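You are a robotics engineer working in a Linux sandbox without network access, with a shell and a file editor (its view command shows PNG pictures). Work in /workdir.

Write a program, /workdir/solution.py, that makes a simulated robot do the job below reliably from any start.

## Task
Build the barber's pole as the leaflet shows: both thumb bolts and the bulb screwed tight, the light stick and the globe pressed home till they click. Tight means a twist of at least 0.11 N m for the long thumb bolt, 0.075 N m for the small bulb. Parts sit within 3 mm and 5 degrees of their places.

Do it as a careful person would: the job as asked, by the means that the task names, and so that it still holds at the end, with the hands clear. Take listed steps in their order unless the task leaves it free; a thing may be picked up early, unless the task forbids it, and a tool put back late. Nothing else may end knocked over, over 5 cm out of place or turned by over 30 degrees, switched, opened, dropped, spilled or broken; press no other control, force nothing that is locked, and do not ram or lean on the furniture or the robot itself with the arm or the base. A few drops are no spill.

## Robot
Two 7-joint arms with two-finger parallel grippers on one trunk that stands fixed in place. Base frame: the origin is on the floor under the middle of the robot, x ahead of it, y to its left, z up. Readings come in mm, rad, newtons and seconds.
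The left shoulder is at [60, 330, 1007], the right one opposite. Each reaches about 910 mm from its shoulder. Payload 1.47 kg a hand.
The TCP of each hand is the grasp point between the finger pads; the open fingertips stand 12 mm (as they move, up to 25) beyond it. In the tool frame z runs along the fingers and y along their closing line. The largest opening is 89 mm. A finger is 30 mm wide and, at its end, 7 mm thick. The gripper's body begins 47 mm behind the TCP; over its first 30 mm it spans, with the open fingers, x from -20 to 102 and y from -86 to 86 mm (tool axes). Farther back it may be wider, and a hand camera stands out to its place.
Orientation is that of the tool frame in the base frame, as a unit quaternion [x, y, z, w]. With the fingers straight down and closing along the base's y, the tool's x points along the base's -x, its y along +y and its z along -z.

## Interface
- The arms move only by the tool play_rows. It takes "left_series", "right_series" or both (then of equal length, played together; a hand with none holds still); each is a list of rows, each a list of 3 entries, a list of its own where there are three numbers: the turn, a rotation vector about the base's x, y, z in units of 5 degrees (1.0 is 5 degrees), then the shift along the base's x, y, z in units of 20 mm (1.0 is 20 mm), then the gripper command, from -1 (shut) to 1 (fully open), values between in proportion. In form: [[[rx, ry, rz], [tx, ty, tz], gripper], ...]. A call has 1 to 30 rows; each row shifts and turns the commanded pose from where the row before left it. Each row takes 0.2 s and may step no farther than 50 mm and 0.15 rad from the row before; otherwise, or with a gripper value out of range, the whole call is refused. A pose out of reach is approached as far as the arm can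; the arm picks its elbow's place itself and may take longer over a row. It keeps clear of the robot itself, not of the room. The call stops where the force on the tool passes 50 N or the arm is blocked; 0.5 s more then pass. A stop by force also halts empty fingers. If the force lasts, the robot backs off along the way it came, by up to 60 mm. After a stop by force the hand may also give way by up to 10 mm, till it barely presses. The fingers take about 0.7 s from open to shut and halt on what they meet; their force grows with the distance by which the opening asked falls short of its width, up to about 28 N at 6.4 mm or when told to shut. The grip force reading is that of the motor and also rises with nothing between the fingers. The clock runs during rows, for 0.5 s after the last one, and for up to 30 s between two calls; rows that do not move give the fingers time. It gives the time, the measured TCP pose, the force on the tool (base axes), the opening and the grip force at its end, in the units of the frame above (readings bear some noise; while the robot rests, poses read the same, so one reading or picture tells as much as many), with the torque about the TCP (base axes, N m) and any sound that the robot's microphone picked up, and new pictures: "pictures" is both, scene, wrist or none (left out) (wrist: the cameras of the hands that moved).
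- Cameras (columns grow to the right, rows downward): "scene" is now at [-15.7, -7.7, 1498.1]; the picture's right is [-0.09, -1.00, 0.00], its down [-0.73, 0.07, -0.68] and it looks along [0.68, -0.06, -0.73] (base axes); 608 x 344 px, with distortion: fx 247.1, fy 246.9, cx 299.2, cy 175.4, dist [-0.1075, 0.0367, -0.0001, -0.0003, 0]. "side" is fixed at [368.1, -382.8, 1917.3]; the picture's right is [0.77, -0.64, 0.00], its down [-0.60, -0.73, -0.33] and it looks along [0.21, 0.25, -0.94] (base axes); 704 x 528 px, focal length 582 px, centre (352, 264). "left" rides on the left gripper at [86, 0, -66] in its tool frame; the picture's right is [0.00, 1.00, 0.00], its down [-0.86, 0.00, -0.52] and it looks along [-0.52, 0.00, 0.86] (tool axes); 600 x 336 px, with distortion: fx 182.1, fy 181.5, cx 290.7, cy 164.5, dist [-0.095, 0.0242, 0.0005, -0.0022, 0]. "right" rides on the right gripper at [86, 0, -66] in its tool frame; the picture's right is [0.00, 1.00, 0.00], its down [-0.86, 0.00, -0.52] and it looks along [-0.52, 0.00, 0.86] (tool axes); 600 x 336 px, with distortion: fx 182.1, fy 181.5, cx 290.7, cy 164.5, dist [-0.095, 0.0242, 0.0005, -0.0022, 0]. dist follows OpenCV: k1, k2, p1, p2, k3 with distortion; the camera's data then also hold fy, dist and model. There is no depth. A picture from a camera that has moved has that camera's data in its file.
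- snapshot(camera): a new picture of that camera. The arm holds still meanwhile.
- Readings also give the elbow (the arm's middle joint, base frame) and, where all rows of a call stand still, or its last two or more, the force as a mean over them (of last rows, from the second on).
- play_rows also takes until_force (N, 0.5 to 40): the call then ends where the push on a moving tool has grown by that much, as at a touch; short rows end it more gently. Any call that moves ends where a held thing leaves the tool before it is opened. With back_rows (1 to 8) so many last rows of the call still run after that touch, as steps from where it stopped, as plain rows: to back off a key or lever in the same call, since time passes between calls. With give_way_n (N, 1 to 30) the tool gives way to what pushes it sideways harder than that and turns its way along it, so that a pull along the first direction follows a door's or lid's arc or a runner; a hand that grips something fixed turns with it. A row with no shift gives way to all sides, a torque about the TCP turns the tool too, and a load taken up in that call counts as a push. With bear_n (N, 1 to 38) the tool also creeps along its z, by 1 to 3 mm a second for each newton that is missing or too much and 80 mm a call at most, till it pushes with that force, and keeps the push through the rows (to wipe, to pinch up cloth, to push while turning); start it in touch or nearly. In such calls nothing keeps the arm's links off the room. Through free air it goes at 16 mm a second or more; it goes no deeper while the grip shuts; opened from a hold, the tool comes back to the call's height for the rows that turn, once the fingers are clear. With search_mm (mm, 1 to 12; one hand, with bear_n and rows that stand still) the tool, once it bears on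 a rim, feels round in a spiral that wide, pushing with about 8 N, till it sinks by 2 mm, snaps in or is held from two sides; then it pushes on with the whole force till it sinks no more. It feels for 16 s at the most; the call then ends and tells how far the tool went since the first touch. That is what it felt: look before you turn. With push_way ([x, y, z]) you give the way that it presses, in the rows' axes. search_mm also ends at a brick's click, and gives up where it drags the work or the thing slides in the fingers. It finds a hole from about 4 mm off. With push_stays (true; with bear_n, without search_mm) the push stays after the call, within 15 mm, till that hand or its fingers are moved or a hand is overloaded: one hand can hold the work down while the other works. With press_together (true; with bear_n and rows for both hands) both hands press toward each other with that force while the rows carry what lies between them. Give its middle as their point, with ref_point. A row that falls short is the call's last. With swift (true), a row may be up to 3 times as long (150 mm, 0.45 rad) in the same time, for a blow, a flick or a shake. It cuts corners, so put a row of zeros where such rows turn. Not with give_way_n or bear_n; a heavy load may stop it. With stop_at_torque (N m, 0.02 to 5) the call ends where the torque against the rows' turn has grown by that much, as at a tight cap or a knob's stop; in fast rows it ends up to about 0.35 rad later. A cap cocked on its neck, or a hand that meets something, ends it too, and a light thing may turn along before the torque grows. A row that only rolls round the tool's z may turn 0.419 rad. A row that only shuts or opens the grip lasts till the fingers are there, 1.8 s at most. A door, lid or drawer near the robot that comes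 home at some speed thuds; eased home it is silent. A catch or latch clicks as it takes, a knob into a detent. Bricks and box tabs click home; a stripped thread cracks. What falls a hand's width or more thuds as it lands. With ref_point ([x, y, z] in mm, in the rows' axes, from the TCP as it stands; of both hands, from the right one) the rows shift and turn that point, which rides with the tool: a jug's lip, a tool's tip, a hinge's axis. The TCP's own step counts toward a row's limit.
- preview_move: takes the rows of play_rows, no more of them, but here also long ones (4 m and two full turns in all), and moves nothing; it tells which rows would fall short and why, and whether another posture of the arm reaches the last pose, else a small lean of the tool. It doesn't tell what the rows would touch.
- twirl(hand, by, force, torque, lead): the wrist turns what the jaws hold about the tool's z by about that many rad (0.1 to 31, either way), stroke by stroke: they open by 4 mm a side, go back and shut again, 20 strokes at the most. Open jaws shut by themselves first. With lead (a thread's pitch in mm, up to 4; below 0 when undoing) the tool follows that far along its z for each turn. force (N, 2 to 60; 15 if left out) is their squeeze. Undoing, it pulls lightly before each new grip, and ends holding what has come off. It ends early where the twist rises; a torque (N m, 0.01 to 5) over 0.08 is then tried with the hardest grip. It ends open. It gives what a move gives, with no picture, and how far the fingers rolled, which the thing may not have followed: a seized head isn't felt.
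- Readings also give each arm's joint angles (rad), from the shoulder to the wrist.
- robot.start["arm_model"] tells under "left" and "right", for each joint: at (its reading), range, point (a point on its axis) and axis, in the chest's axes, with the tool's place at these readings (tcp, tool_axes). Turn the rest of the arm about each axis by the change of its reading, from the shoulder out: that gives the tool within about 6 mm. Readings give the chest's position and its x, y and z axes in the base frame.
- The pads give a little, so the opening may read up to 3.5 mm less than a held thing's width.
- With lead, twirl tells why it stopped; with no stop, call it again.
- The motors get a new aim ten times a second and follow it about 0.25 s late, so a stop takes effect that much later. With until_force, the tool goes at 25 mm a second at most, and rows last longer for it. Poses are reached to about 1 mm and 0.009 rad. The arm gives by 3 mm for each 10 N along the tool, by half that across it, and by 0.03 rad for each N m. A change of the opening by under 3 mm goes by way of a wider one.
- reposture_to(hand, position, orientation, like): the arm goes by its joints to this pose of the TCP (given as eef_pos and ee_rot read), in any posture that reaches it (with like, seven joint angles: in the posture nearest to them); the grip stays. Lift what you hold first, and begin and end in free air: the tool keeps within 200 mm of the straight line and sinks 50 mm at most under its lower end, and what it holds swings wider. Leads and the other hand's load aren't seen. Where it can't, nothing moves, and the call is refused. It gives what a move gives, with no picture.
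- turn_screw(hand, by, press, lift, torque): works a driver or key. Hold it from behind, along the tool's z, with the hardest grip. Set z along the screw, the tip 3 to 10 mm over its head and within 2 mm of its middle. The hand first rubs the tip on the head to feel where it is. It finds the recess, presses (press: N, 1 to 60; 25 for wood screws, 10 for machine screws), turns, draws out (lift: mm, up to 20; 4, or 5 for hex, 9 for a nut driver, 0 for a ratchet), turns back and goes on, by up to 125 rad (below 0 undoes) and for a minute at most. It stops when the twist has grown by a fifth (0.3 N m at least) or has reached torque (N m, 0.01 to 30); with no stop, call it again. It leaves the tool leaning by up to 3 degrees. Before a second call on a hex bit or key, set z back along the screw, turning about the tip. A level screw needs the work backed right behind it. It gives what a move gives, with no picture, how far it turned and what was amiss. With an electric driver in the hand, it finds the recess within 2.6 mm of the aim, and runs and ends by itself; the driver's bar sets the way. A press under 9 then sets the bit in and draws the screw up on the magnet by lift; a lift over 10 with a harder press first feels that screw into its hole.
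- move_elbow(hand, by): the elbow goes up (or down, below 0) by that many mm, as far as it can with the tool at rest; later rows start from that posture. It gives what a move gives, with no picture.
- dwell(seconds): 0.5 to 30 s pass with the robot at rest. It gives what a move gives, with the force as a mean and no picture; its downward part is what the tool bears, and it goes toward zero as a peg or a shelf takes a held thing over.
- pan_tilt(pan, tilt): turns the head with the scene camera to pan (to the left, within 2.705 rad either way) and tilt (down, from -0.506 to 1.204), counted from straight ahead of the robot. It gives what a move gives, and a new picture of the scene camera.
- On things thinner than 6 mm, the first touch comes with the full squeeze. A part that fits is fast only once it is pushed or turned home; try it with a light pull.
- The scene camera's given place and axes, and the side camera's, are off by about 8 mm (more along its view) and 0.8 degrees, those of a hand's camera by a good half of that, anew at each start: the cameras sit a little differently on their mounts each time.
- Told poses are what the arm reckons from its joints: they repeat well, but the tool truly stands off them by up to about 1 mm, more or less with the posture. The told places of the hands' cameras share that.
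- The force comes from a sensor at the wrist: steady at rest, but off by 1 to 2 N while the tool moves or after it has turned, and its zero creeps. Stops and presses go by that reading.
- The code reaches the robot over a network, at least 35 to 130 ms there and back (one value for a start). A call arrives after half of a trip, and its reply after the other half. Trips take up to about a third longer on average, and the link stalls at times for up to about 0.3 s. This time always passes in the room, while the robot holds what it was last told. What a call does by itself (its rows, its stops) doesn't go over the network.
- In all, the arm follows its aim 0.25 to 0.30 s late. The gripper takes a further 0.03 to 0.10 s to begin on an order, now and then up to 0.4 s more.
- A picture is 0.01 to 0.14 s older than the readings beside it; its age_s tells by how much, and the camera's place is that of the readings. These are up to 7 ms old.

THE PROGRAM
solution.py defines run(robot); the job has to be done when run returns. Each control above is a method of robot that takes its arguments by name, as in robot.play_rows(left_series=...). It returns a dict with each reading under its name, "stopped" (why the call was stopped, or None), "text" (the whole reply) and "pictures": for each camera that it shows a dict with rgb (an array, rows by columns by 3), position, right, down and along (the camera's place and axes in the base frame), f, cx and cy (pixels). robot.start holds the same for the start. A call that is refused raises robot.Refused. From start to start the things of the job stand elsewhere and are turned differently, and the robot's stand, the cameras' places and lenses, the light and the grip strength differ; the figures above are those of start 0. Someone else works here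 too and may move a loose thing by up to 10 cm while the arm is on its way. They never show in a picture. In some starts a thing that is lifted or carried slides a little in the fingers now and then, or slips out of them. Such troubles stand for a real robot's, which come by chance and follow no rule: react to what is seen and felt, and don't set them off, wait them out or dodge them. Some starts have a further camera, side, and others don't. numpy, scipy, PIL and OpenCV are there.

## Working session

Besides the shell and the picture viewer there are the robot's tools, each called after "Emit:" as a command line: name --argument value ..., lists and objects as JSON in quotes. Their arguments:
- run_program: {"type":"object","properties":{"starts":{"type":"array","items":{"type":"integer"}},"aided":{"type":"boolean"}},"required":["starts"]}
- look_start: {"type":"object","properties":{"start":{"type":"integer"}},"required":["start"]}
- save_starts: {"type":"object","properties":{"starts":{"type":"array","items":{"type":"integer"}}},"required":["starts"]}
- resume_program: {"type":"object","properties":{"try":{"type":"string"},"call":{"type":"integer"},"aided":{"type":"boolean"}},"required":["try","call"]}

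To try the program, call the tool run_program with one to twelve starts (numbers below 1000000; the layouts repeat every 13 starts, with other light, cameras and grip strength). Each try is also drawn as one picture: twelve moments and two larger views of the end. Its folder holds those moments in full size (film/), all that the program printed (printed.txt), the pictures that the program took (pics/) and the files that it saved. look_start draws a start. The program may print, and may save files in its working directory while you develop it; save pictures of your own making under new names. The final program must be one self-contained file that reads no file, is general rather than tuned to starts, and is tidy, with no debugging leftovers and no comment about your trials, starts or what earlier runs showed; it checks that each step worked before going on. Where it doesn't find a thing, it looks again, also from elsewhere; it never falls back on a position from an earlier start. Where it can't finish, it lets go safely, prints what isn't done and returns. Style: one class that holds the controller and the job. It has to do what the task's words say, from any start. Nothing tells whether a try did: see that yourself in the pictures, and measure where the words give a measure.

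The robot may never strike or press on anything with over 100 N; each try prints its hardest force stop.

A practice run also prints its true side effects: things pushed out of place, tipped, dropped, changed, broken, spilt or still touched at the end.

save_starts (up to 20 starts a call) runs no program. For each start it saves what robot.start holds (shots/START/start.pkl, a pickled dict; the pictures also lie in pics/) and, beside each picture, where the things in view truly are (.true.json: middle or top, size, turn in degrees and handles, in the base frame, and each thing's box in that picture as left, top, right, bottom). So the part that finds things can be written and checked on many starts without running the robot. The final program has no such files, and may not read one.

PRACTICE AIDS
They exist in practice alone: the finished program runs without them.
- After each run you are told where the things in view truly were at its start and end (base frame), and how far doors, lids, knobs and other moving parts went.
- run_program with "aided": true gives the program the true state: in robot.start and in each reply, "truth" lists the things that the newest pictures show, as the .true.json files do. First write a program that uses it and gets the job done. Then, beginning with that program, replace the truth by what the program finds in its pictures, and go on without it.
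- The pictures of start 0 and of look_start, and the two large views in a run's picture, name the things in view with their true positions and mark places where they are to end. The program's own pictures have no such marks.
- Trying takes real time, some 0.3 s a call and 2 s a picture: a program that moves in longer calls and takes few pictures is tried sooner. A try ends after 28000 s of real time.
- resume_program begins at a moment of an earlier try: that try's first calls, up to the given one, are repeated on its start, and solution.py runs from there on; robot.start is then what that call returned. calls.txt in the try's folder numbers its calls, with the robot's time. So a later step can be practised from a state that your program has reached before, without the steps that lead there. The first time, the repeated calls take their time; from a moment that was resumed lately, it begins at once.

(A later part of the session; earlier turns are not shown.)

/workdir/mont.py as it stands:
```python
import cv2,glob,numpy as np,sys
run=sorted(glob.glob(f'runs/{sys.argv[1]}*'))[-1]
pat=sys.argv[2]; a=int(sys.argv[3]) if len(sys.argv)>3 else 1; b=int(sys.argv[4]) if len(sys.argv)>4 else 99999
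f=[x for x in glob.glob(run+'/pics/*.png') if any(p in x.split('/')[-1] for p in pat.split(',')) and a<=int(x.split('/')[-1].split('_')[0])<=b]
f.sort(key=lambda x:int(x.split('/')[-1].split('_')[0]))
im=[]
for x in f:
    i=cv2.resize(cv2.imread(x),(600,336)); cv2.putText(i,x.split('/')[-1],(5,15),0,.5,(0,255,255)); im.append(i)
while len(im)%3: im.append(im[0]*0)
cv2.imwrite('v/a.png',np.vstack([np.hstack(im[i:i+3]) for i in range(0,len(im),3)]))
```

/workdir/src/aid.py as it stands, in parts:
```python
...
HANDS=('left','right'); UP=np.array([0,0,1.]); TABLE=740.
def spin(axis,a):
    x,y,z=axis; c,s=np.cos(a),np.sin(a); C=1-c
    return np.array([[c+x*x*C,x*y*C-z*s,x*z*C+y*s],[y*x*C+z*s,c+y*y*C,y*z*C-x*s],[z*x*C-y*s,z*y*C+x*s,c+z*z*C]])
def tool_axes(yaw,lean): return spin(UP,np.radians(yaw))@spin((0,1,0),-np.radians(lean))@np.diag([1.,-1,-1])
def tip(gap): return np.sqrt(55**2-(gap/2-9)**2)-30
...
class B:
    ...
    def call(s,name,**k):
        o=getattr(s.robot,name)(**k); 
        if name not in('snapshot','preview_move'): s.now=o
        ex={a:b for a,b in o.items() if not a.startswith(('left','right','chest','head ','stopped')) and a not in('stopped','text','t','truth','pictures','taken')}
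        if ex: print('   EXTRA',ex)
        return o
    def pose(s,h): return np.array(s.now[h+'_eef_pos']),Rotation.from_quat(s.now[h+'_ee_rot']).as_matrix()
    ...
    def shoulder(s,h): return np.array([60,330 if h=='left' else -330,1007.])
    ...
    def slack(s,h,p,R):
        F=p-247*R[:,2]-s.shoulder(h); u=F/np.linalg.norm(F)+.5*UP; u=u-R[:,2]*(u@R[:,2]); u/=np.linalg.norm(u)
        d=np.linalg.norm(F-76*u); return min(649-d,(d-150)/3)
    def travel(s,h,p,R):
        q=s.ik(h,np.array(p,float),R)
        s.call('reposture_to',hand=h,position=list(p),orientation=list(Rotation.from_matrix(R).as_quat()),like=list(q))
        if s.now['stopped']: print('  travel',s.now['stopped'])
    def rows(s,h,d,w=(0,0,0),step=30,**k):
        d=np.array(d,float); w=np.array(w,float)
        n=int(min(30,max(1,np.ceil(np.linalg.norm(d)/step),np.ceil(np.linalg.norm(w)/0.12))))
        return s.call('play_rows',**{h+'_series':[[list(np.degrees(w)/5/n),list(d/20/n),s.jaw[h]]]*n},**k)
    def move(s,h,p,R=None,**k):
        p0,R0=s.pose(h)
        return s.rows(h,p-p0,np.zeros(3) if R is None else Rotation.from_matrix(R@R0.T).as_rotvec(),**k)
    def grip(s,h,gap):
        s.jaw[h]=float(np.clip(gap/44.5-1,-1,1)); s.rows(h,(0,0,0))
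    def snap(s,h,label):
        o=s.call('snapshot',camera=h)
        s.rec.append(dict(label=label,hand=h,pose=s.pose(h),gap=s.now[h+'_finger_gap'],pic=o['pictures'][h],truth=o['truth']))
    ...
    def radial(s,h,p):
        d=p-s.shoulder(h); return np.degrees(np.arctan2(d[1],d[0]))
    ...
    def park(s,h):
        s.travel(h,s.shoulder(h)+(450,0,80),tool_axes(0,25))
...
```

```bash
cd /workdir; ls runs; python3 mont.py 016 left
```

```text
003_start9
004_start4
005_start5
006_start5
007_start5
008_start5
009_start5
010_start5
011_start5
012_start5
013_start5
014_start5
015_start5
016_start5
016_start7
016_start8
016_start9Traceback (most recent call last):
  File "/workdir/mont.py", line 10, in <module>
    cv2.imwrite('v/a.png',np.vstack([np.hstack(im[i:i+3]) for i in range(0,len(im),3)]))
                          ~~~~~~~~~^^^^^^^^^^^^^^^^^^^^^^^^^^^^^^^^^^^^^^^^^^^^^^^^^^^^
    return _nx.concatenate(arrs, 0, dtype=dtype, casting=casting)
           ~~~~~~~~~~~~~~~^^^^^^^^^^^^^^^^^^^^^^^^^^^^^^^^^^^^^^^
ValueError: need at least one array to concatenate
```

```bash
cd /workdir && cat > j9.py <<'EOF'
import traceback
def balls(gap):
    y,t=gap/2,tip(gap)
    rods=[((x,y+4,t-4,4),(x,y+6,t-36,6)) for x in(-10.5,0,10.5)]
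    rods+=[((x,y+11,t-46,10),(x,y+28,t-63,12)) for x in(-8,8)]+[((x,y+28,t-63,13),(x,40,-95,13)) for x in(-8,8)]
    rods+=[((0,15,-67,20),(0,25,-90,22)),((0,15,-115,38),(0,0,-150,42)),((0,0,-150,45),(0,0,-270,50)),((86,0,-65,18),(86,25,-65,18)),((86,10,-75,20),(35,10,-140,22)),((76,0,-247,55),(76,40,-247,55))]
    b=np.vstack([np.linspace(a,c,6) for a,c in rods]); return np.vstack([b,b*(1,-1,1,1)])
def clearance(p,R,gap,obs):
    b=balls(gap); c=p+b[:,:3]@R.T
    dr=np.linalg.norm(c[:,None,:2]-obs[:,:2],axis=2)-obs[:,2]; dz=c[:,2:]-obs[:,3]
    d=np.where((dr>0)&(dz>0),np.hypot(dr,dz),np.maximum(dr,dz))-b[:,3:]
    return d.min()
CAM=np.array([86,0,-66.])
def job(b):
    log=open('log.txt','w')
    try:
        for h in HANDS:
            if b.pose(h)[0][2]<1050: b.rows(h,(0,0,1060-b.pose(h)[0][2]))
            b.park(h)
        T={}
        def see():
            for t in b.rec[-1]['truth']: T[t['name'],round(t['centre'][0]/20),round(t['centre'][1]/20)]=t
        for h in HANDS: b.snap(h,'park'); see()
        o=b.call('snapshot',camera='scene'); b.rec.append(dict(label='scene',hand='scene',pic=o['pictures']['scene'],truth=o['truth'])); see()
        base=[t for t in T.values() if t['name']=='pole base'][0]; C=np.r_[base['centre'][:2],0]; f=spin(UP,np.radians(base['yaw']+90)); fw,s=f[:,0],f[:,1]
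        def view(h,cam,yaw,lean,label,roll=0,gap=None):
            R=tool_axes(yaw,lean); p=cam-R@CAM; R=R@spin(UP,np.radians(roll))
            if b.slack(h,p,R)<8 or (p[2]<960 and clearance(p,R,89,obs)<12): print('skip',h,label,b.slack(h,p,R),file=log); return False
            p0=b.pose(h)[0]
            if min(p0[2],p[2])<960:
                top=np.r_[p[:2],max(p[2],975)]
                if b.slack(h,top,R)<5: return False
                if p0[2]<960: b.rows(h,(0,0,975-p0[2]),step=45)
                b.travel(h,top,R); b.move(h,p,R,step=45)
            else: b.travel(h,p,R)
            b.snap(h,label); b.rec[-1]['q']=b.now[h+'_joint angles']; see(); return True
        both=np.linalg.norm((C-b.shoulder('left'))[:2])<800
        for h in HANDS[::-1]:
            if h=='left' and not both: continue
            for dy in ((-380,-190,0) if h=='right' else (380,190,0)) + (() if both else (190,380)):
                cam=C+s*dy-(40 if both or dy>-100 else -100)*fw+1100*UP; view(h,cam,b.radial(h,cam),36,'survey')
            b.park(h)
        obs=[]
        for t in T.values():
            r=spin(UP,np.radians(t['yaw'])); sx,sy=t['size'][:2]; m=min(sx,sy); ax=r[:,0] if sx>sy else r[:,1]
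            for k in np.linspace(-.5,.5,5): obs.append([*(np.array(t['centre'])+ax*k*abs(sx-sy))[:2],m/2,t['foot_top_z'][1]])
        obs=np.array(obs)
        for h in HANDS:
            if h=='left' and not both: continue
            y=b.radial(h,C); d=spin(UP,np.radians(y))[:,0]
            view(h,C+1090*UP,y,31,'cal high')
            for r in (-70,70): view(h,C+1060*UP-20*d,y,22,'cal roll',r)
            for dy in (-45,45,0): view(h,C+950*UP,y+dy,31,'cal low') or view(h,C+1000*UP,y+dy,31,'cal low')
            view(h,C+960*UP,y,55,'cal lean') or view(h,C+1010*UP,y,55,'cal lean')
            for t in list(T.values()):
                if t['name'] not in G or t.get('done'): continue
                X=np.r_[t['centre'][:2],t['foot_top_z'][1]]
                if both and (X[1]>0)!=(h=='left'): continue
                t['done']=True; near=np.linalg.norm((X-b.shoulder(h))[:2])<420
                any(view(h,X+up*UP,b.radial(h,X),lean,'look '+t['name']) for up in (140,180,220,260) for lean in ((15,) if near else (30,40,50)))
            b.rows(h,(0,0,max(0,1000-b.pose(h)[0][2]))); b.park(h); b.grip(h,14); b.snap(h,'fingers')
    except Exception: traceback.print_exc(file=log); print('failed')
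    log.close()
EOF
cat src/aid.py j9.py > solution.py
```

```text
(no output)
```

Emit:
run_program --starts '[13,14,15,16,17,19,20,21,22,23,24,25]' --aided true

```text
start 13: the program ran to its end; ended at 9 s after 6 calls; force stops 0; side effects: none; picture: runs/017_start13/film.png
truly, at the start (base frame, mm): drive ring middle [808.0, 61.0, 750.0], turned -63.0 degrees; striped drum middle [782.0, 293.0, 799.0], turned 36.0 degrees; top bush middle [585.0, 223.0, 748.0], turned 89.0 degrees; clear tube middle [571.0, 105.0, 815.0], turned 90.0 degrees; brass collar middle [579.0, 309.0, 749.0], turned 114.0 degrees; hollow pillar middle [714.0, -345.0, 820.0], turned -77.0 degrees; hollow pillar middle [726.0, -395.0, 820.0], turned -77.0 degrees; pole crown middle [573.0, -36.0, 759.0], turned -82.0 degrees; name plate middle [631.0, -278.0, 766.0], turned -77.0 degrees; light stick middle [664.0, -410.0, 813.0], turned -77.0 degrees; long thumb bolt middle [691.0, -243.0, 835.0], turned -77.0 degrees; long thumb bolt middle [703.0, -294.0, 835.0], turned -77.0 degrees; small bulb middle [588.0, -164.0, 761.0], turned -116.0 degrees; white globe middle [743.0, -527.0, 772.0], turned 67.0 degrees; pole parts stand middle [676.0, -327.0, 774.0], turned -77.0 degrees; pole base middle [700.0, -90.0, 769.0], turned -90.0 degrees
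truly, at the end (base frame, mm): drive ring middle [808.0, 61.0, 750.0], turned -63.0 degrees; striped drum middle [782.0, 293.0, 799.0], turned 36.0 degrees; top bush middle [585.0, 223.0, 748.0], turned 89.0 degrees; clear tube middle [571.0, 105.0, 815.0], turned 90.0 degrees; brass collar middle [579.0, 309.0, 749.0], turned 114.0 degrees; hollow pillar middle [714.0, -345.0, 820.0], turned -77.0 degrees; hollow pillar middle [726.0, -395.0, 820.0], turned -77.0 degrees; pole crown middle [573.0, -36.0, 759.0], turned -82.0 degrees; name plate middle [631.0, -278.0, 766.0], turned -77.0 degrees; light stick middle [664.0, -410.0, 813.0], turned -77.0 degrees; long thumb bolt middle [691.0, -243.0, 835.0], turned -77.0 degrees; long thumb bolt middle [703.0, -294.0, 835.0], turned -77.0 degrees; small bulb middle [588.0, -164.0, 761.0], turned -116.0 degrees; white globe middle [743.0, -527.0, 772.0], turned 67.0 degrees; pop screen middle [660.0, 446.0, 824.0], turned -90.0 degrees; square post middle [690.0, 504.0, 819.0], turned -90.0 degrees
failed

start 14: the program ran to its end; ended at 9 s after 6 calls; force stops 0; side effects: none; picture: runs/017_start14/film.png
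truly, at the start (base frame, mm): drive ring middle [660.0, 352.0, 750.0], turned 75.0 degrees; striped drum middle [915.0, 311.0, 799.0], turned -173.0 degrees; top bush middle [579.0, 66.0, 748.0], turned 120.0 degrees; clear tube middle [740.0, 280.0, 815.0], turned 66.0 degrees; brass collar middle [557.0, 202.0, 749.0], turned 122.0 degrees; hollow pillar middle [721.0, -392.0, 820.0], turned -106.0 degrees; hollow pillar middle [706.0, -442.0, 820.0], turned -106.0 degrees; pole crown middle [693.0, 168.0, 759.0], turned 161.0 degrees; name plate middle [681.0, -293.0, 766.0], turned -106.0 degrees; light stick middle [645.0, -424.0, 813.0], turned -106.0 degrees; long thumb bolt middle [750.0, -293.0, 835.0], turned -106.0 degrees; long thumb bolt middle [735.0, -342.0, 835.0], turned -106.0 degrees; small bulb middle [620.0, -183.0, 761.0], turned -99.0 degrees; white globe middle [750.0, -179.0, 772.0], turned -9.0 degrees; pomade tin lid middle [132.0, -550.0, 1127.0], turned 180.0 degrees; pomade tin middle [132.0, -550.0, 1119.0], turned 180.0 degrees
truly, at the end (base frame, mm): drive ring middle [660.0, 352.0, 750.0], turned 75.0 degrees; striped drum middle [915.0, 311.0, 799.0], turned -173.0 degrees; top bush middle [579.0, 66.0, 748.0], turned 120.0 degrees; clear tube middle [740.0, 280.0, 815.0], turned 66.0 degrees; brass collar middle [557.0, 202.0, 749.0], turned 122.0 degrees; hollow pillar middle [721.0, -392.0, 820.0], turned -106.0 degrees; hollow pillar middle [706.0, -442.0, 820.0], turned -106.0 degrees; pole crown middle [693.0, 168.0, 759.0], turned 161.0 degrees; name plate middle [681.0, -293.0, 766.0], turned -106.0 degrees; light stick middle [645.0, -424.0, 813.0], turned -106.0 degrees; long thumb bolt middle [750.0, -293.0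, 835.0], turned -106.0 degrees; long thumb bolt middle [735.0, -342.0, 835.0], turned -106.0 degrees; small bulb middle [620.0, -183.0, 761.0], turned -99.0 degrees; white globe middle [750.0, -179.0, 772.0], turned -9.0 degrees; pop screen middle [660.0, 496.0, 824.0], turned -90.0 degrees; pole parts stand middle [696.0, -358.0, 774.0], turned -106.0 degrees
failed

start 15: the program ran to its end; ended at 9 s after 6 calls; force stops 0; side effects: none; picture: runs/017_start15/film.png
truly, at the start (base frame, mm): drive ring middle [608.0, 335.0, 750.0], turned 22.0 degrees; striped drum middle [700.0, 300.0, 799.0], turned -157.0 degrees; top bush middle [547.0, 141.0, 748.0], turned 40.0 degrees; clear tube middle [698.0, 407.0, 815.0], turned 150.0 degrees; brass collar middle [542.0, 233.0, 749.0], turned -74.0 degrees; hollow pillar middle [714.0, -310.0, 820.0], turned -96.0 degrees; hollow pillar middle [709.0, -362.0, 820.0], turned -96.0 degrees; pole crown middle [706.0, 158.0, 759.0], turned -157.0 degrees; name plate middle [657.0, -220.0, 766.0], turned -96.0 degrees; light stick middle [646.0, -356.0, 813.0], turned -96.0 degrees; long thumb bolt middle [724.0, -207.0, 835.0], turned -96.0 degrees; long thumb bolt middle [719.0, -259.0, 835.0], turned -96.0 degrees; small bulb middle [847.0, -191.0, 761.0], turned -31.0 degrees; white globe middle [561.0, -149.0, 772.0], turned 134.0 degrees; pole parts stand middle [684.0, -281.0, 774.0], turned -96.0 degrees; pole base middle [700.0, 10.0, 769.0], turned -90.0 degrees
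truly, at the end (base frame, mm): drive ring middle [608.0, 335.0, 750.0], turned 22.0 degrees; striped drum middle [700.0, 300.0, 799.0], turned -157.0 degrees; top bush middle [547.0, 141.0, 748.0], turned 40.0 degrees; clear tube middle [698.0, 407.0, 815.0], turned 150.0 degrees; brass collar middle [542.0, 233.0, 749.0], turned -74.0 degrees; hollow pillar middle [714.0, -310.0, 820.0], turned -96.0 degrees; hollow pillar middle [709.0, -362.0, 820.0], turned -96.0 degrees; pole crown middle [706.0, 158.0, 759.0], turned -157.0 degrees; name plate middle [657.0, -220.0, 766.0], turned -96.0 degrees; light stick middle [646.0, -356.0, 813.0], turned -96.0 degrees; long thumb bolt middle [724.0, -207.0, 835.0], turned -96.0 degrees; long thumb bolt middle [719.0, -259.0, 835.0], turned -96.0 degrees; small bulb middle [847.0, -191.0, 761.0], turned -31.0 degrees; white globe middle [561.0, -149.0, 772.0], turned 134.0 degrees; pop screen middle [660.0, 546.0, 824.0], turned -90.0 degrees; pole parts stand middle [684.0, -281.0, 774.0], turned -96.0 degrees
failed

start 16: the program ran to its end; ended at 8 s after 6 calls; force stops 0; side effects: none; picture: runs/017_start16/film.png
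truly, at the start (base frame, mm): drive ring middle [573.0, 279.0, 750.0], turned -13.0 degrees; striped drum middle [569.0, -5.0, 799.0], turned 164.0 degrees; top bush middle [749.0, 462.0, 748.0], turned -93.0 degrees; clear tube middle [592.0, 167.0, 815.0], turned 81.0 degrees; brass collar middle [675.0, 323.0, 749.0], turned -176.0 degrees; hollow pillar middle [734.0, -291.0, 820.0], turned -90.0 degrees; hollow pillar middle [734.0, -343.0, 820.0], turned -90.0 degrees; pole crown middle [712.0, 172.0, 759.0], turned -25.0 degrees; name plate middle [668.0, -207.0, 766.0], turned -90.0 degrees; light stick middle [670.0, -343.0, 813.0], turned -90.0 degrees; long thumb bolt middle [734.0, -187.0, 835.0], turned -90.0 degrees; long thumb bolt middle [734.0, -239.0, 835.0], turned -90.0 degrees; small bulb middle [867.0, -238.0, 761.0], turned -153.0 degrees; white globe middle [567.0, -163.0, 772.0], turned 97.0 degrees; pole parts stand middle [701.0, -265.0, 774.0], turned -90.0 degrees; pomade tin middle [132.0, -500.0, 1119.0], turned 180.0 degrees
truly, at the end (base frame, mm): drive ring middle [573.0, 279.0, 750.0], turned -13.0 degrees; striped drum middle [569.0, -5.0, 799.0], turned 164.0 degrees; top bush middle [749.0, 462.0, 748.0], turned -93.0 degrees; clear tube middle [592.0, 167.0, 815.0], turned 81.0 degrees; brass collar middle [675.0, 323.0, 749.0], turned -176.0 degrees; hollow pillar middle [734.0, -291.0, 820.0], turned -90.0 degrees; hollow pillar middle [734.0, -343.0, 820.0], turned -90.0 degrees; pole crown middle [712.0, 172.0, 759.0], turned -25.0 degrees; name plate middle [668.0, -207.0, 766.0], turned -90.0 degrees; light stick middle [670.0, -343.0, 813.0], turned -90.0 degrees; long thumb bolt middle [734.0, -187.0, 835.0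], turned -90.0 degrees; long thumb bolt middle [734.0, -239.0, 835.0], turned -90.0 degrees; small bulb middle [867.0, -238.0, 761.0], turned -153.0 degrees; white globe middle [567.0, -163.0, 772.0], turned 97.0 degrees; pop screen middle [660.0, 546.0, 824.0], turned -90.0 degrees; pole parts stand middle [701.0, -265.0, 774.0], turned -90.0 degrees
failed

start 17: the program ran to its end; ended at 107 s after 92 calls; force stops 0; side effects: none; picture: runs/017_start17/film.png
truly, at the start (base frame, mm): drive ring middle [781.0, -158.0, 750.0], turned -112.0 degrees; striped drum middle [822.0, -266.0, 799.0], turned 97.0 degrees; top bush middle [732.0, -223.0, 748.0], turned 77.0 degrees; clear tube middle [636.0, -227.0, 815.0], turned -133.0 degrees; brass collar middle [728.0, -48.0, 749.0], turned -68.0 degrees; hollow pillar middle [285.0, -576.0, 820.0], turned -131.0 degrees; hollow pillar middle [251.0, -615.0, 820.0], turned -131.0 degrees; pole crown middle [727.0, -370.0, 759.0], turned -12.0 degrees; name plate middle [289.0, -469.0, 766.0], turned -131.0 degrees; light stick middle [202.0, -573.0, 813.0], turned -131.0 degrees; long thumb bolt middle [352.0, -497.0, 835.0], turned -131.0 degrees; long thumb bolt middle [318.0, -536.0, 835.0], turned -131.0 degrees; small bulb middle [402.0, -719.0, 761.0], turned -117.0 degrees; white globe middle [499.0, -309.0, 772.0], turned -90.0 degrees; pole parts stand middle [277.0, -534.0, 774.0], turned -131.0 degrees; pole base middle [537.0, -453.0, 769.0], turned -135.0 degrees
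truly, at the end (base frame, mm): drive ring middle [781.0, -158.0, 750.0], turned -112.0 degrees; striped drum middle [822.0, -266.0, 799.0], turned 97.0 degrees; top bush middle [732.0, -223.0, 748.0], turned 77.0 degrees; clear tube middle [636.0, -227.0, 815.0], turned -133.0 degrees; brass collar middle [728.0, -48.0, 749.0], turned -68.0 degrees; hollow pillar middle [285.0, -576.0, 820.0], turned -131.0 degrees; hollow pillar middle [251.0, -615.0, 820.0], turned -131.0 degrees; pole crown middle [727.0, -370.0, 759.0], turned -12.0 degrees; name plate middle [289.0, -469.0, 766.0], turned -131.0 degrees; light stick middle [202.0, -573.0, 813.0], turned -131.0 degrees; long thumb bolt middle [352.0, -497.0, 835.0], turned -131.0 degrees; long thumb bolt middle [318.0, -536.0, 835.0], turned -131.0 degrees; small bulb middle [402.0, -719.0, 761.0], turned -117.0 degrees; white globe middle [499.0, -309.0, 772.0], turned -90.0 degrees; pole base middle [537.0, -453.0, 769.0], turned -135.0 degrees

start 19: the program ran to its end; ended at 10 s after 7 calls; force stops 0; side effects: none; picture: runs/017_start19/film.png
truly, at the start (base frame, mm): drive ring middle [774.0, 307.0, 750.0], turned 105.0 degrees; striped drum middle [701.0, 81.0, 799.0], turned 168.0 degrees; top bush middle [575.0, 63.0, 748.0], turned 32.0 degrees; clear tube middle [561.0, 271.0, 815.0], turned 28.0 degrees; brass collar middle [700.0, 178.0, 749.0], turned 108.0 degrees; hollow pillar middle [648.0, -397.0, 820.0], turned -90.0 degrees; hollow pillar middle [647.0, -449.0, 820.0], turned -90.0 degrees; pole crown middle [548.0, -129.0, 759.0], turned 169.0 degrees; name plate middle [582.0, -313.0, 766.0], turned -90.0 degrees; light stick middle [583.0, -449.0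, 813.0], turned -90.0 degrees; long thumb bolt middle [648.0, -293.0, 835.0], turned -90.0 degrees; long thumb bolt middle [648.0, -345.0, 835.0], turned -90.0 degrees; small bulb middle [843.0, -141.0, 761.0], turned 27.0 degrees; white globe middle [791.0, -342.0, 772.0], turned 35.0 degrees; pole parts stand middle [615.0, -371.0, 774.0], turned -90.0 degrees; pole base middle [700.0, -90.0, 769.0], turned -90.0 degrees
truly, at the end (base frame, mm): drive ring middle [774.0, 307.0, 750.0], turned 105.0 degrees; striped drum middle [701.0, 81.0, 799.0], turned 168.0 degrees; top bush middle [575.0, 63.0, 748.0], turned 32.0 degrees; clear tube middle [561.0, 271.0, 815.0], turned 28.0 degrees; brass collar middle [700.0, 178.0, 749.0], turned 108.0 degrees; hollow pillar middle [648.0, -397.0, 820.0], turned -90.0 degrees; hollow pillar middle [647.0, -449.0, 820.0], turned -90.0 degrees; pole crown middle [548.0, -129.0, 759.0], turned 169.0 degrees; name plate middle [582.0, -313.0, 766.0], turned -90.0 degrees; light stick middle [583.0, -449.0, 813.0], turned -90.0 degrees; long thumb bolt middle [648.0, -293.0, 835.0], turned -90.0 degrees; long thumb bolt middle [648.0, -345.0, 835.0], turned -90.0 degrees; small bulb middle [843.0, -141.0, 761.0], turned 27.0 degrees; white globe middle [791.0, -342.0, 772.0], turned 35.0 degrees; pop screen middle [660.0, 446.0, 824.0], turned -90.0 degrees; pole parts stand middle [615.0, -371.0, 774.0], turned -90.0 degrees
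failed

start 20: the program ran to its end; ended at 8 s after 5 calls; force stops 0; side effects: none; picture: runs/017_start20/film.png
truly, at the start (base frame, mm): drive ring middle [712.0, 343.0, 750.0], turned -139.0 degrees; striped drum middle [550.0, 287.0, 799.0], turned 178.0 degrees; top bush middle [850.0, 250.0, 748.0], turned 152.0 degrees; clear tube middle [590.0, 110.0, 815.0], turned 81.0 degrees; brass collar middle [643.0, 264.0, 749.0], turned 6.0 degrees; hollow pillar middle [713.0, -331.0, 820.0], turned -87.0 degrees; hollow pillar middle [715.0, -383.0, 820.0], turned -87.0 degrees; pole crown middle [750.0, 111.0, 759.0], turned 21.0 degrees; name plate middle [643.0, -250.0, 766.0], turned -87.0 degrees; light stick middle [651.0, -386.0, 813.0], turned -87.0 degrees; long thumb bolt middle [708.0, -227.0, 835.0], turned -87.0 degrees; long thumb bolt middle [710.0, -279.0, 835.0], turned -87.0 degrees; small bulb middle [556.0, -191.0, 761.0], turned 93.0 degrees; white globe middle [873.0, -317.0, 772.0], turned 46.0 degrees; pomade tin lid middle [132.0, -550.0, 1127.0], turned 180.0 degrees; paste tin middle [123.0, -554.0, 1161.0], turned -155.0 degrees
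truly, at the end (base frame, mm): drive ring middle [712.0, 343.0, 750.0], turned -139.0 degrees; striped drum middle [550.0, 287.0, 799.0], turned 178.0 degrees; top bush middle [850.0, 250.0, 748.0], turned 152.0 degrees; clear tube middle [590.0, 110.0, 815.0], turned 81.0 degrees; brass collar middle [643.0, 264.0, 749.0], turned 6.0 degrees; hollow pillar middle [713.0, -331.0, 820.0], turned -87.0 degrees; hollow pillar middle [715.0, -383.0, 820.0], turned -87.0 degrees; pole crown middle [750.0, 111.0, 759.0], turned 21.0 degrees; name plate middle [643.0, -250.0, 766.0], turned -87.0 degrees; light stick middle [651.0, -386.0, 813.0], turned -87.0 degrees; long thumb bolt middle [708.0, -227.0, 835.0], turned -87.0 degrees; long thumb bolt middle [710.0, -279.0, 835.0], turned -87.0 degrees; small bulb middle [556.0, -191.0, 761.0], turned 93.0 degrees; white globe middle [873.0, -317.0, 772.0], turned 46.0 degrees; pop screen middle [660.0, 496.0, 824.0], turned -90.0 degrees; pole parts stand middle [679.0, -307.0, 774.0], turned -87.0 degrees
failed

start 21: the program ran to its end; ended at 10 s after 7 calls; force stops 0; side effects: none; picture: runs/017_start21/film.png
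truly, at the start (base frame, mm): drive ring middle [579.0, -52.0, 750.0], turned 124.0 degrees; striped drum middle [671.0, 75.0, 799.0], turned -165.0 degrees; top bush middle [632.0, 313.0, 748.0], turned 13.0 degrees; clear tube middle [789.0, 328.0, 815.0], turned 11.0 degrees; brass collar middle [621.0, 223.0, 749.0], turned -20.0 degrees; hollow pillar middle [691.0, -316.0, 820.0], turned -90.0 degrees; hollow pillar middle [691.0, -368.0, 820.0], turned -90.0 degrees; pole crown middle [576.0, 84.0, 759.0], turned -85.0 degrees; name plate middle [625.0, -232.0, 766.0], turned -90.0 degrees; light stick middle [627.0, -368.0, 813.0], turned -90.0 degrees; long thumb bolt middle [691.0, -212.0, 835.0], turned -90.0 degrees; long thumb bolt middle [691.0, -264.0, 835.0], turned -90.0 degrees; small bulb middle [807.0, -365.0, 761.0], turned -154.0 degrees; white globe middle [548.0, -191.0, 772.0], turned 63.0 degrees; pole parts stand middle [658.0, -290.0, 774.0], turned -90.0 degrees; pole base middle [700.0, -90.0, 769.0], turned -90.0 degrees
truly, at the end (base frame, mm): drive ring middle [579.0, -52.0, 750.0], turned 124.0 degrees; striped drum middle [671.0, 75.0, 799.0], turned -165.0 degrees; top bush middle [632.0, 313.0, 748.0], turned 13.0 degrees; clear tube middle [789.0, 328.0, 815.0], turned 11.0 degrees; brass collar middle [621.0, 223.0, 749.0], turned -20.0 degrees; hollow pillar middle [691.0, -316.0, 820.0], turned -90.0 degrees; hollow pillar middle [691.0, -368.0, 820.0], turned -90.0 degrees; pole crown middle [576.0, 84.0, 759.0], turned -85.0 degrees; name plate middle [625.0, -232.0, 766.0], turned -90.0 degrees; light stick middle [627.0, -368.0, 813.0], turned -90.0 degrees; long thumb bolt middle [691.0, -212.0, 835.0], turned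 -90.0 degrees; long thumb bolt middle [691.0, -264.0, 835.0], turned -90.0 degrees; small bulb middle [807.0, -365.0, 761.0], turned -154.0 degrees; white globe middle [548.0, -191.0, 772.0], turned 63.0 degrees; pop screen middle [660.0, 446.0, 824.0], turned -90.0 degrees; square post middle [690.0, 504.0, 819.0], turned -90.0 degrees
failed

start 22: the program ran to its end; ended at 9 s after 6 calls; force stops 0; side effects: none; picture: runs/017_start22/film.png
truly, at the start (base frame, mm): drive ring middle [593.0, 316.0, 750.0], turned -179.0 degrees; striped drum middle [567.0, 177.0, 799.0], turned 166.0 degrees; top bush middle [578.0, 90.0, 748.0], turned 152.0 degrees; clear tube middle [540.0, 248.0, 815.0], turned -116.0 degrees; brass collar middle [694.0, 442.0, 749.0], turned 21.0 degrees; hollow pillar middle [737.0, -226.0, 820.0], turned -86.0 degrees; hollow pillar middle [741.0, -278.0, 820.0], turned -86.0 degrees; pole crown middle [717.0, 204.0, 759.0], turned -67.0 degrees; name plate middle [665.0, -147.0, 766.0], turned -86.0 degrees; light stick middle [677.0, -283.0, 813.0], turned -86.0 degrees; long thumb bolt middle [730.0, -123.0, 835.0], turned -86.0 degrees; long thumb bolt middle [734.0, -174.0, 835.0], turned -86.0 degrees; small bulb middle [876.0, -269.0, 761.0], turned 171.0 degrees; white globe middle [723.0, -442.0, 772.0], turned -6.0 degrees; pomade tin middle [132.0, -500.0, 1119.0], turned 180.0 degrees; pole base middle [700.0, 10.0, 769.0], turned -90.0 degrees
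truly, at the end (base frame, mm): drive ring middle [593.0, 316.0, 750.0], turned -179.0 degrees; striped drum middle [567.0, 177.0, 799.0], turned 166.0 degrees; top bush middle [578.0, 90.0, 748.0], turned 152.0 degrees; clear tube middle [540.0, 248.0, 815.0], turned -116.0 degrees; brass collar middle [694.0, 442.0, 749.0], turned 21.0 degrees; hollow pillar middle [737.0, -226.0, 820.0], turned -86.0 degrees; hollow pillar middle [741.0, -278.0, 820.0], turned -86.0 degrees; pole crown middle [717.0, 204.0, 759.0], turned -67.0 degrees; name plate middle [665.0, -147.0, 766.0], turned -86.0 degrees; light stick middle [677.0, -283.0, 813.0], turned -86.0 degrees; long thumb bolt middle [730.0, -123.0, 835.0], turned -86.0 degrees; long thumb bolt middle [734.0, -174.0, 835.0], turned -86.0 degrees; small bulb middle [876.0, -269.0, 761.0], turned 171.0 degrees; white globe middle [723.0, -442.0, 772.0], turned -6.0 degrees; pop screen middle [660.0, 546.0, 824.0], turned -90.0 degrees; pole parts stand middle [703.0, -203.0, 774.0], turned -86.0 degrees
failed

start 23: the program ran to its end; ended at 9 s after 6 calls; force stops 0; side effects: none; picture: runs/017_start23/film.png
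truly, at the start (base frame, mm): drive ring middle [586.0, 307.0, 750.0], turned 97.0 degrees; striped drum middle [719.0, 345.0, 799.0], turned -14.0 degrees; top bush middle [817.0, -1.0, 748.0], turned 34.0 degrees; clear tube middle [590.0, 396.0, 815.0], turned 109.0 degrees; brass collar middle [588.0, 189.0, 749.0], turned 75.0 degrees; hollow pillar middle [749.0, -257.0, 820.0], turned -119.0 degrees; hollow pillar middle [724.0, -302.0, 820.0], turned -119.0 degrees; pole crown middle [726.0, 153.0, 759.0], turned 164.0 degrees; name plate middle [731.0, -152.0, 766.0], turned -119.0 degrees; light stick middle [667.0, -272.0, 813.0], turned -119.0 degrees; long thumb bolt middle [799.0, -166.0, 835.0], turned -119.0 degrees; long thumb bolt middle [774.0, -211.0, 835.0], turned -119.0 degrees; small bulb middle [607.0, -436.0, 761.0], turned 21.0 degrees; white globe middle [589.0, -332.0, 772.0], turned -179.0 degrees; pole base middle [700.0, 10.0, 769.0], turned -90.0 degrees; pomade tin middle [132.0, -500.0, 1119.0], turned 180.0 degrees
truly, at the end (base frame, mm): drive ring middle [586.0, 307.0, 750.0], turned 97.0 degrees; striped drum middle [719.0, 345.0, 799.0], turned -14.0 degrees; top bush middle [817.0, -1.0, 748.0], turned 34.0 degrees; clear tube middle [590.0, 396.0, 815.0], turned 109.0 degrees; brass collar middle [588.0, 189.0, 749.0], turned 75.0 degrees; hollow pillar middle [749.0, -257.0, 820.0], turned -119.0 degrees; hollow pillar middle [724.0, -302.0, 820.0], turned -119.0 degrees; pole crown middle [726.0, 153.0, 759.0], turned 164.0 degrees; name plate middle [731.0, -152.0, 766.0], turned -119.0 degrees; light stick middle [667.0, -272.0, 813.0], turned -119.0 degrees; long thumb bolt middle [799.0, -166.0, 835.0],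 turned -119.0 degrees; long thumb bolt middle [774.0, -211.0, 835.0], turned -119.0 degrees; small bulb middle [607.0, -436.0, 761.0], turned 21.0 degrees; white globe middle [589.0, -332.0, 772.0], turned -179.0 degrees; pop screen middle [660.0, 546.0, 824.0], turned -90.0 degrees; pomade tin middle [132.0, -500.0, 1119.0], turned 180.0 degrees
failed

start 24: the program ran to its end; ended at 8 s after 6 calls; force stops 0; side effects: none; picture: runs/017_start24/film.png
truly, at the start (base frame, mm): drive ring middle [707.0, 243.0, 750.0], turned -150.0 degrees; striped drum middle [786.0, 238.0, 799.0], turned 126.0 degrees; top bush middle [625.0, 321.0, 748.0], turned -47.0 degrees; clear tube middle [678.0, 455.0, 815.0], turned -68.0 degrees; brass collar middle [540.0, 334.0, 749.0], turned 120.0 degrees; hollow pillar middle [607.0, -293.0, 820.0], turned -111.0 degrees; hollow pillar middle [589.0, -342.0, 820.0], turned -111.0 degrees; pole crown middle [591.0, 161.0, 759.0], turned 119.0 degrees; name plate middle [575.0, -191.0, 766.0], turned -111.0 degrees; light stick middle [529.0, -319.0, 813.0], turned -111.0 degrees; long thumb bolt middle [644.0, -196.0, 835.0], turned -111.0 degrees; long thumb bolt middle [626.0, -245.0, 835.0], turned -111.0 degrees; small bulb middle [853.0, -228.0, 761.0], turned -49.0 degrees; white globe middle [549.0, -60.0, 772.0], turned -154.0 degrees; pole parts stand middle [586.0, -257.0, 774.0], turned -111.0 degrees; pomade tin middle [132.0, -500.0, 1119.0], turned 180.0 degrees
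truly, at the end (base frame, mm): drive ring middle [707.0, 243.0, 750.0], turned -150.0 degrees; striped drum middle [786.0, 238.0, 799.0], turned 126.0 degrees; top bush middle [625.0, 321.0, 748.0], turned -47.0 degrees; clear tube middle [678.0, 455.0, 815.0], turned -68.0 degrees; brass collar middle [540.0, 334.0, 749.0], turned 120.0 degrees; hollow pillar middle [607.0, -293.0, 820.0], turned -111.0 degrees; hollow pillar middle [589.0, -342.0, 820.0], turned -111.0 degrees; pole crown middle [591.0, 161.0, 759.0], turned 119.0 degrees; name plate middle [575.0, -191.0, 766.0], turned -111.0 degrees; light stick middle [529.0, -319.0, 813.0], turned -111.0 degrees; long thumb bolt middle [644.0, -196.0, 835.0], turned -111.0 degrees; long thumb bolt middle [626.0, -245.0, 835.0], turned -111.0 degrees; small bulb middle [853.0, -228.0, 761.0], turned -49.0 degrees; white globe middle [549.0, -60.0, 772.0], turned -154.0 degrees; pole parts stand middle [586.0, -257.0, 774.0], turned -111.0 degrees; pop screen middle [660.0, 546.0, 824.0], turned -90.0 degrees
failed

start 25: the program ran to its end; ended at 9 s after 6 calls; force stops 0; side effects: none; picture: runs/017_start25/film.png
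truly, at the start (base frame, mm): drive ring middle [616.0, 284.0, 750.0], turned -88.0 degrees; striped drum middle [539.0, 42.0, 799.0], turned 72.0 degrees; top bush middle [634.0, 219.0, 748.0], turned -159.0 degrees; clear tube middle [821.0, 309.0, 815.0], turned -84.0 degrees; brass collar middle [572.0, 118.0, 749.0], turned -75.0 degrees; hollow pillar middle [710.0, -333.0, 820.0], turned -115.0 degrees; hollow pillar middle [688.0, -381.0, 820.0], turned -115.0 degrees; pole crown middle [727.0, 112.0, 759.0], turned 131.0 degrees; name plate middle [685.0, -229.0, 766.0], turned -115.0 degrees; light stick middle [630.0, -354.0, 813.0], turned -115.0 degrees; long thumb bolt middle [754.0, -239.0, 835.0], turned -115.0 degrees; long thumb bolt middle [732.0, -286.0, 835.0], turned -115.0 degrees; small bulb middle [580.0, -68.0, 761.0], turned 43.0 degrees; white globe middle [545.0, -233.0, 772.0], turned 153.0 degrees; pole base middle [700.0, -40.0, 769.0], turned -90.0 degrees
truly, at the end (base frame, mm): drive ring middle [616.0, 284.0, 750.0], turned -88.0 degrees; striped drum middle [539.0, 42.0, 799.0], turned 72.0 degrees; top bush middle [634.0, 219.0, 748.0], turned -159.0 degrees; clear tube middle [821.0, 309.0, 815.0], turned -84.0 degrees; brass collar middle [572.0, 118.0, 749.0], turned -75.0 degrees; hollow pillar middle [710.0, -333.0, 820.0], turned -115.0 degrees; hollow pillar middle [688.0, -381.0, 820.0], turned -115.0 degrees; pole crown middle [727.0, 112.0, 759.0], turned 131.0 degrees; name plate middle [685.0, -229.0, 766.0], turned -115.0 degrees; light stick middle [630.0, -354.0, 813.0], turned -115.0 degrees; long thumb bolt middle [754.0, -239.0, 835.0], turned -115.0 degrees; long thumb bolt middle [732.0, -286.0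, 835.0], turned -115.0 degrees; small bulb middle [580.0, -68.0, 761.0], turned 43.0 degrees; white globe middle [545.0, -233.0, 772.0], turned 153.0 degrees; pop screen middle [660.0, 496.0, 824.0], turned -90.0 degrees; pole parts stand middle [691.0, -296.0, 774.0], turned -115.0 degrees
failed
```

```bash
cd /workdir; grep -c skip runs/017*/log.txt; grep -h "Error\|Refused" runs/017*/log.txt; du -sh runs; df -h . | tail -1
```

```text
runs/017_start13/log.txt:0
runs/017_start14/log.txt:0
runs/017_start15/log.txt:0
runs/017_start16/log.txt:0
runs/017_start17/log.txt:13
runs/017_start19/log.txt:0
runs/017_start20/log.txt:0
runs/017_start21/log.txt:0
runs/017_start22/log.txt:0
runs/017_start23/log.txt:0
runs/017_start24/log.txt:0
runs/017_start25/log.txt:0
IndexError: list index out of range
IndexError: list index out of range
IndexError: list index out of range
IndexError: list index out of range
IndexError: list index out of range
IndexError: list index out of range
IndexError: list index out of range
IndexError: list index out of range
IndexError: list index out of range
IndexError: list index out of range
IndexError: list index out of range
310M	runs
/dev/vda        252G  1.8G   80G   3% /
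```

```bash
cd /workdir && cat > rv.py <<'EOF'
import pickle,cv2,numpy as np,sys,glob,re
def load(pat):
    for d in sorted(glob.glob(f'runs/{pat}*')):
        try: yield d,pickle.load(open(d+'/rec.pkl','rb'))
        except FileNotFoundError: pass
def sheet(im,n,f='v/a.png'):
    im=list(im)
    while len(im)%n: im.append(im[0]*0)
    cv2.imwrite(f,np.vstack([np.hstack(im[i:i+n]) for i in range(0,len(im),n)]))
if __name__=='__main__':
    im=[]; sc=float(sys.argv[3]) if len(sys.argv)>3 else 1
    for d,rec in load(sys.argv[1]):
        for k,r in enumerate(rec):
            if re.search(sys.argv[2],r['label']+' '+r['hand']):
                i=cv2.resize(r['pic']['rgb'][:,:,::-1],(int(600*sc),int(336*sc)),interpolation=cv2.INTER_AREA); cv2.putText(i,f"{d[-7:]} {k} {r['label']}",(5,15),0,.5,(0,255,255)); im.append(i)
    sheet(im,int(3/sc))
EOF
python3 rv.py 017 'park left' 1
```

```text
(no output)
```

View /workdir/v/a.png

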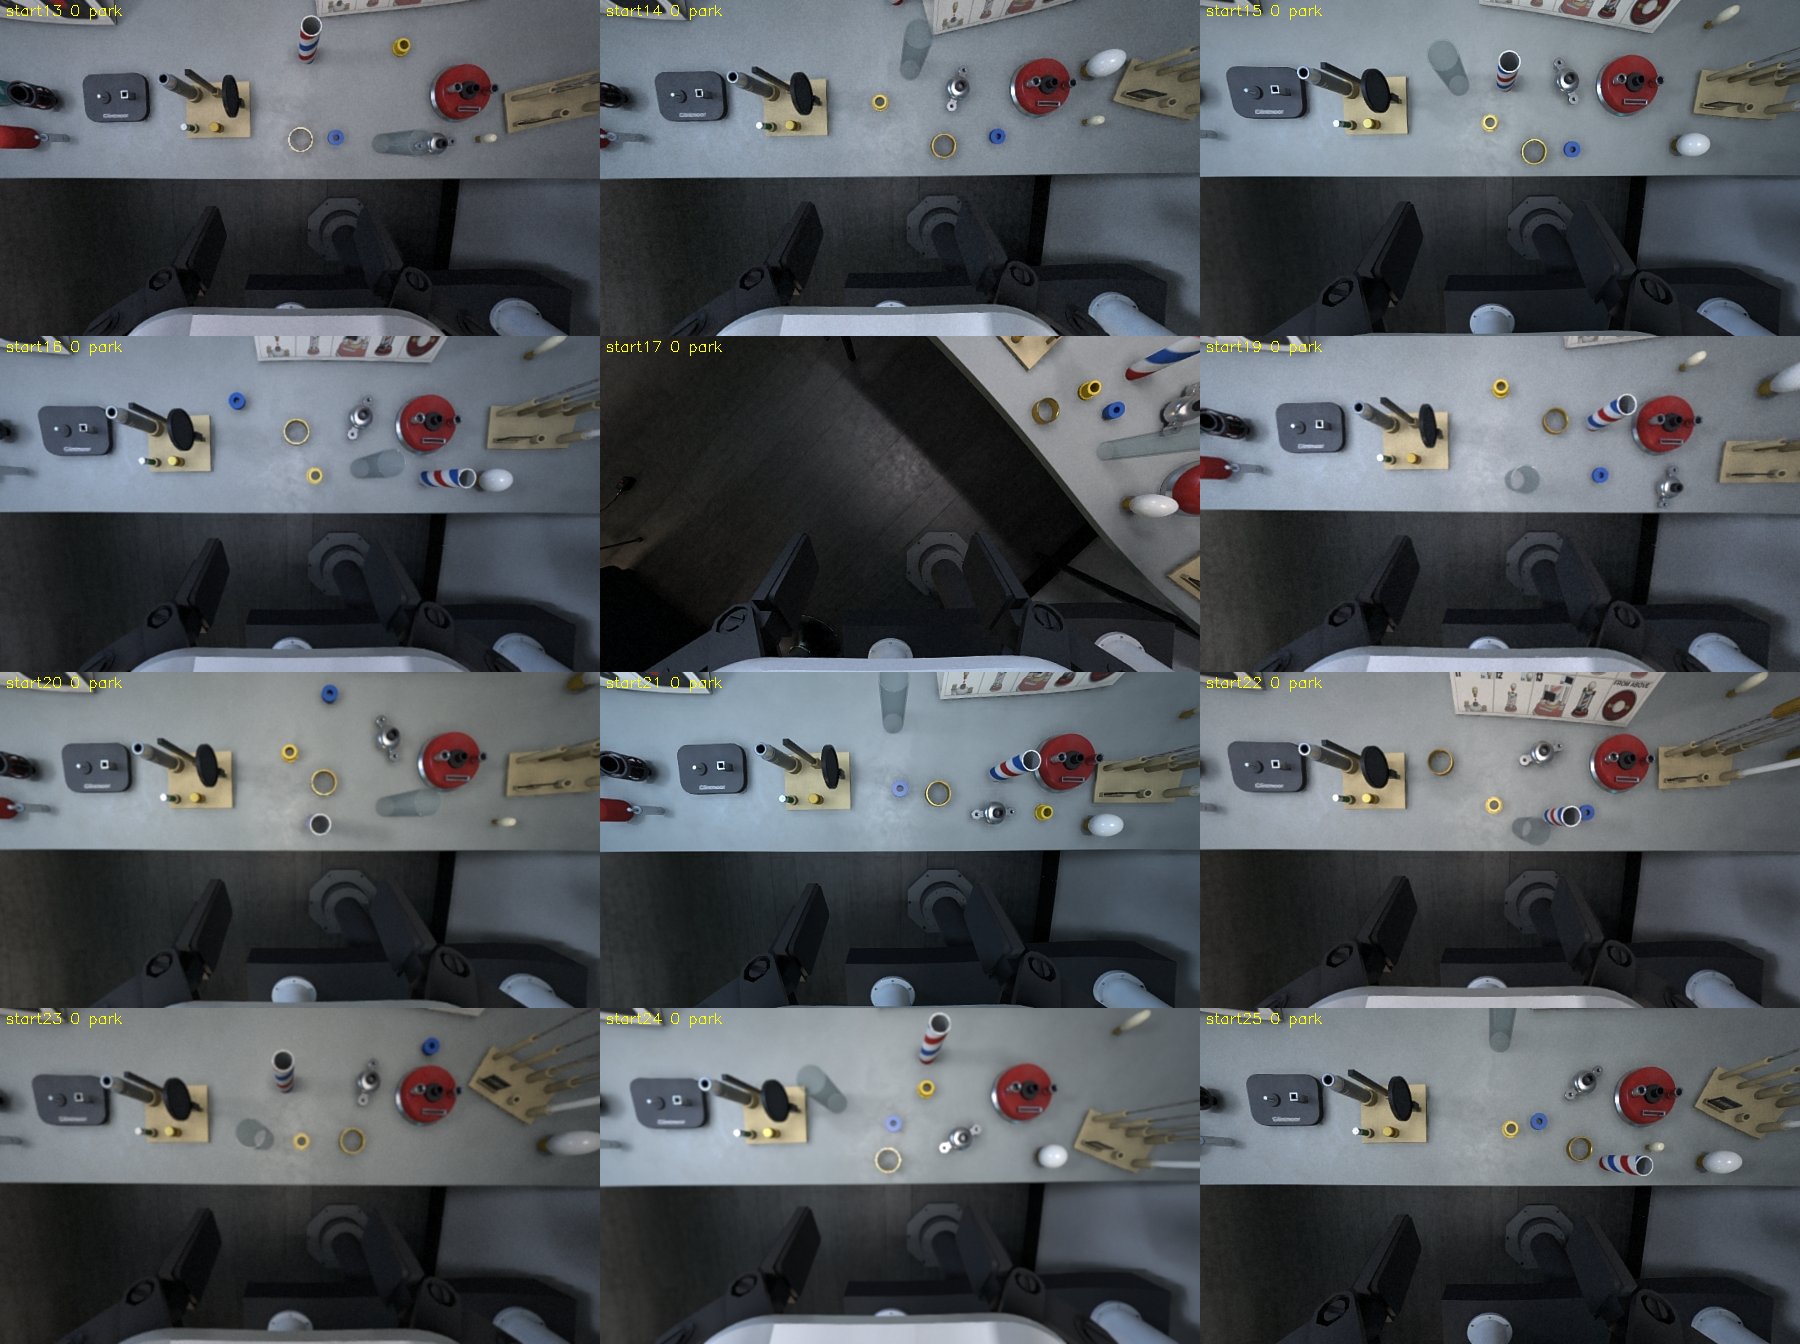

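```bash
cd /workdir && python3 -c "
from rv import *
for d,rec in load('017'):
    print(d[-2:],[sorted({t['name'] for t in r['truth']}-{'drive ring','striped drum','top bush','clear tube','brass collar','hollow pillar','pole crown','name plate','light stick','long thumb bolt','small bulb','white globe'}) for r in rec[:3]][0], [round(rec[0]['pic'][k],1) for k in ('f','fy','cx','cy')], rec[0]['pic']['dist'][:2])
print({k:v for k,v in rec[0]['pic'].items() if k!='rgb'})
" | cut -c1-400; cat runs/017_start17/log.txt; python3 rv.py 017_start17 'right' .6
```

```text
13 ['pop screen', 'square post'] [182.1, 181.5, 290.7, 164.5] [-0.095   0.0242]
14 ['pole parts stand', 'pop screen'] [182.1, 181.5, 290.7, 164.5] [-0.095   0.0242]
15 ['pole parts stand', 'pop screen'] [182.1, 181.5, 290.7, 164.5] [-0.095   0.0242]
16 ['pole parts stand', 'pop screen'] [182.1, 181.5, 290.7, 164.5] [-0.095   0.0242]
17 ['pole base'] [182.1, 181.5, 290.7, 164.5] [-0.095   0.0242]
19 ['pole parts stand', 'pop screen'] [182.1, 181.5, 290.7, 164.5] [-0.095   0.0242]
20 ['pole parts stand', 'pop screen'] [182.1, 181.5, 290.7, 164.5] [-0.095   0.0242]
21 ['pop screen', 'square post'] [182.1, 181.5, 290.7, 164.5] [-0.095   0.0242]
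22 ['pole parts stand', 'pop screen'] [182.1, 181.5, 290.7, 164.5] [-0.095   0.0242]
23 ['pomade tin', 'pop screen'] [182.1, 181.5, 290.7, 164.5] [-0.095   0.0242]
24 ['pole parts stand', 'pop screen'] [182.1, 181.5, 290.7, 164.5] [-0.095   0.0242]
25 ['pole parts stand', 'pop screen'] [182.1, 181.5, 290.7, 164.5] [-0.095   0.0242]
{'position': array([ 560.1,  329.5, 1183.8]), 'right': array([ 1.4e-03, -1.0e+00, -9.0e-04]), 'down': array([-0.9947, -0.0016,  0.1027]), 'along': array([-1.027e-01,  8.000e-04, -9.947e-01]), 'f': 182.1, 'cx': 290.7, 'cy': 164.5, 'fy': 181.5, 'dist': array([-0.095 ,  0.0242,  0.0005, -0.0022,  0.    ]), 'model': 'radial', 'age_s': 0.074}
skip right look drive ring 120.46387741439624
skip right look drive ring 118.66862376278482
skip right look drive ring 120.49518954825298
skip right look top bush 100.34954816822041
skip right look top bush 98.87271139060886
skip right look top bush 101.16809509238175
skip right look top bush 99.89808669607307
skip right look top bush 97.17697354845701
skip right look top bush 98.23620991518662
skip right look name plate -23.00342595582352
skip right look name plate -13.37631878560696
skip right look name plate -1.9445258391947295
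skip right look light stick 4.28785296684713
```

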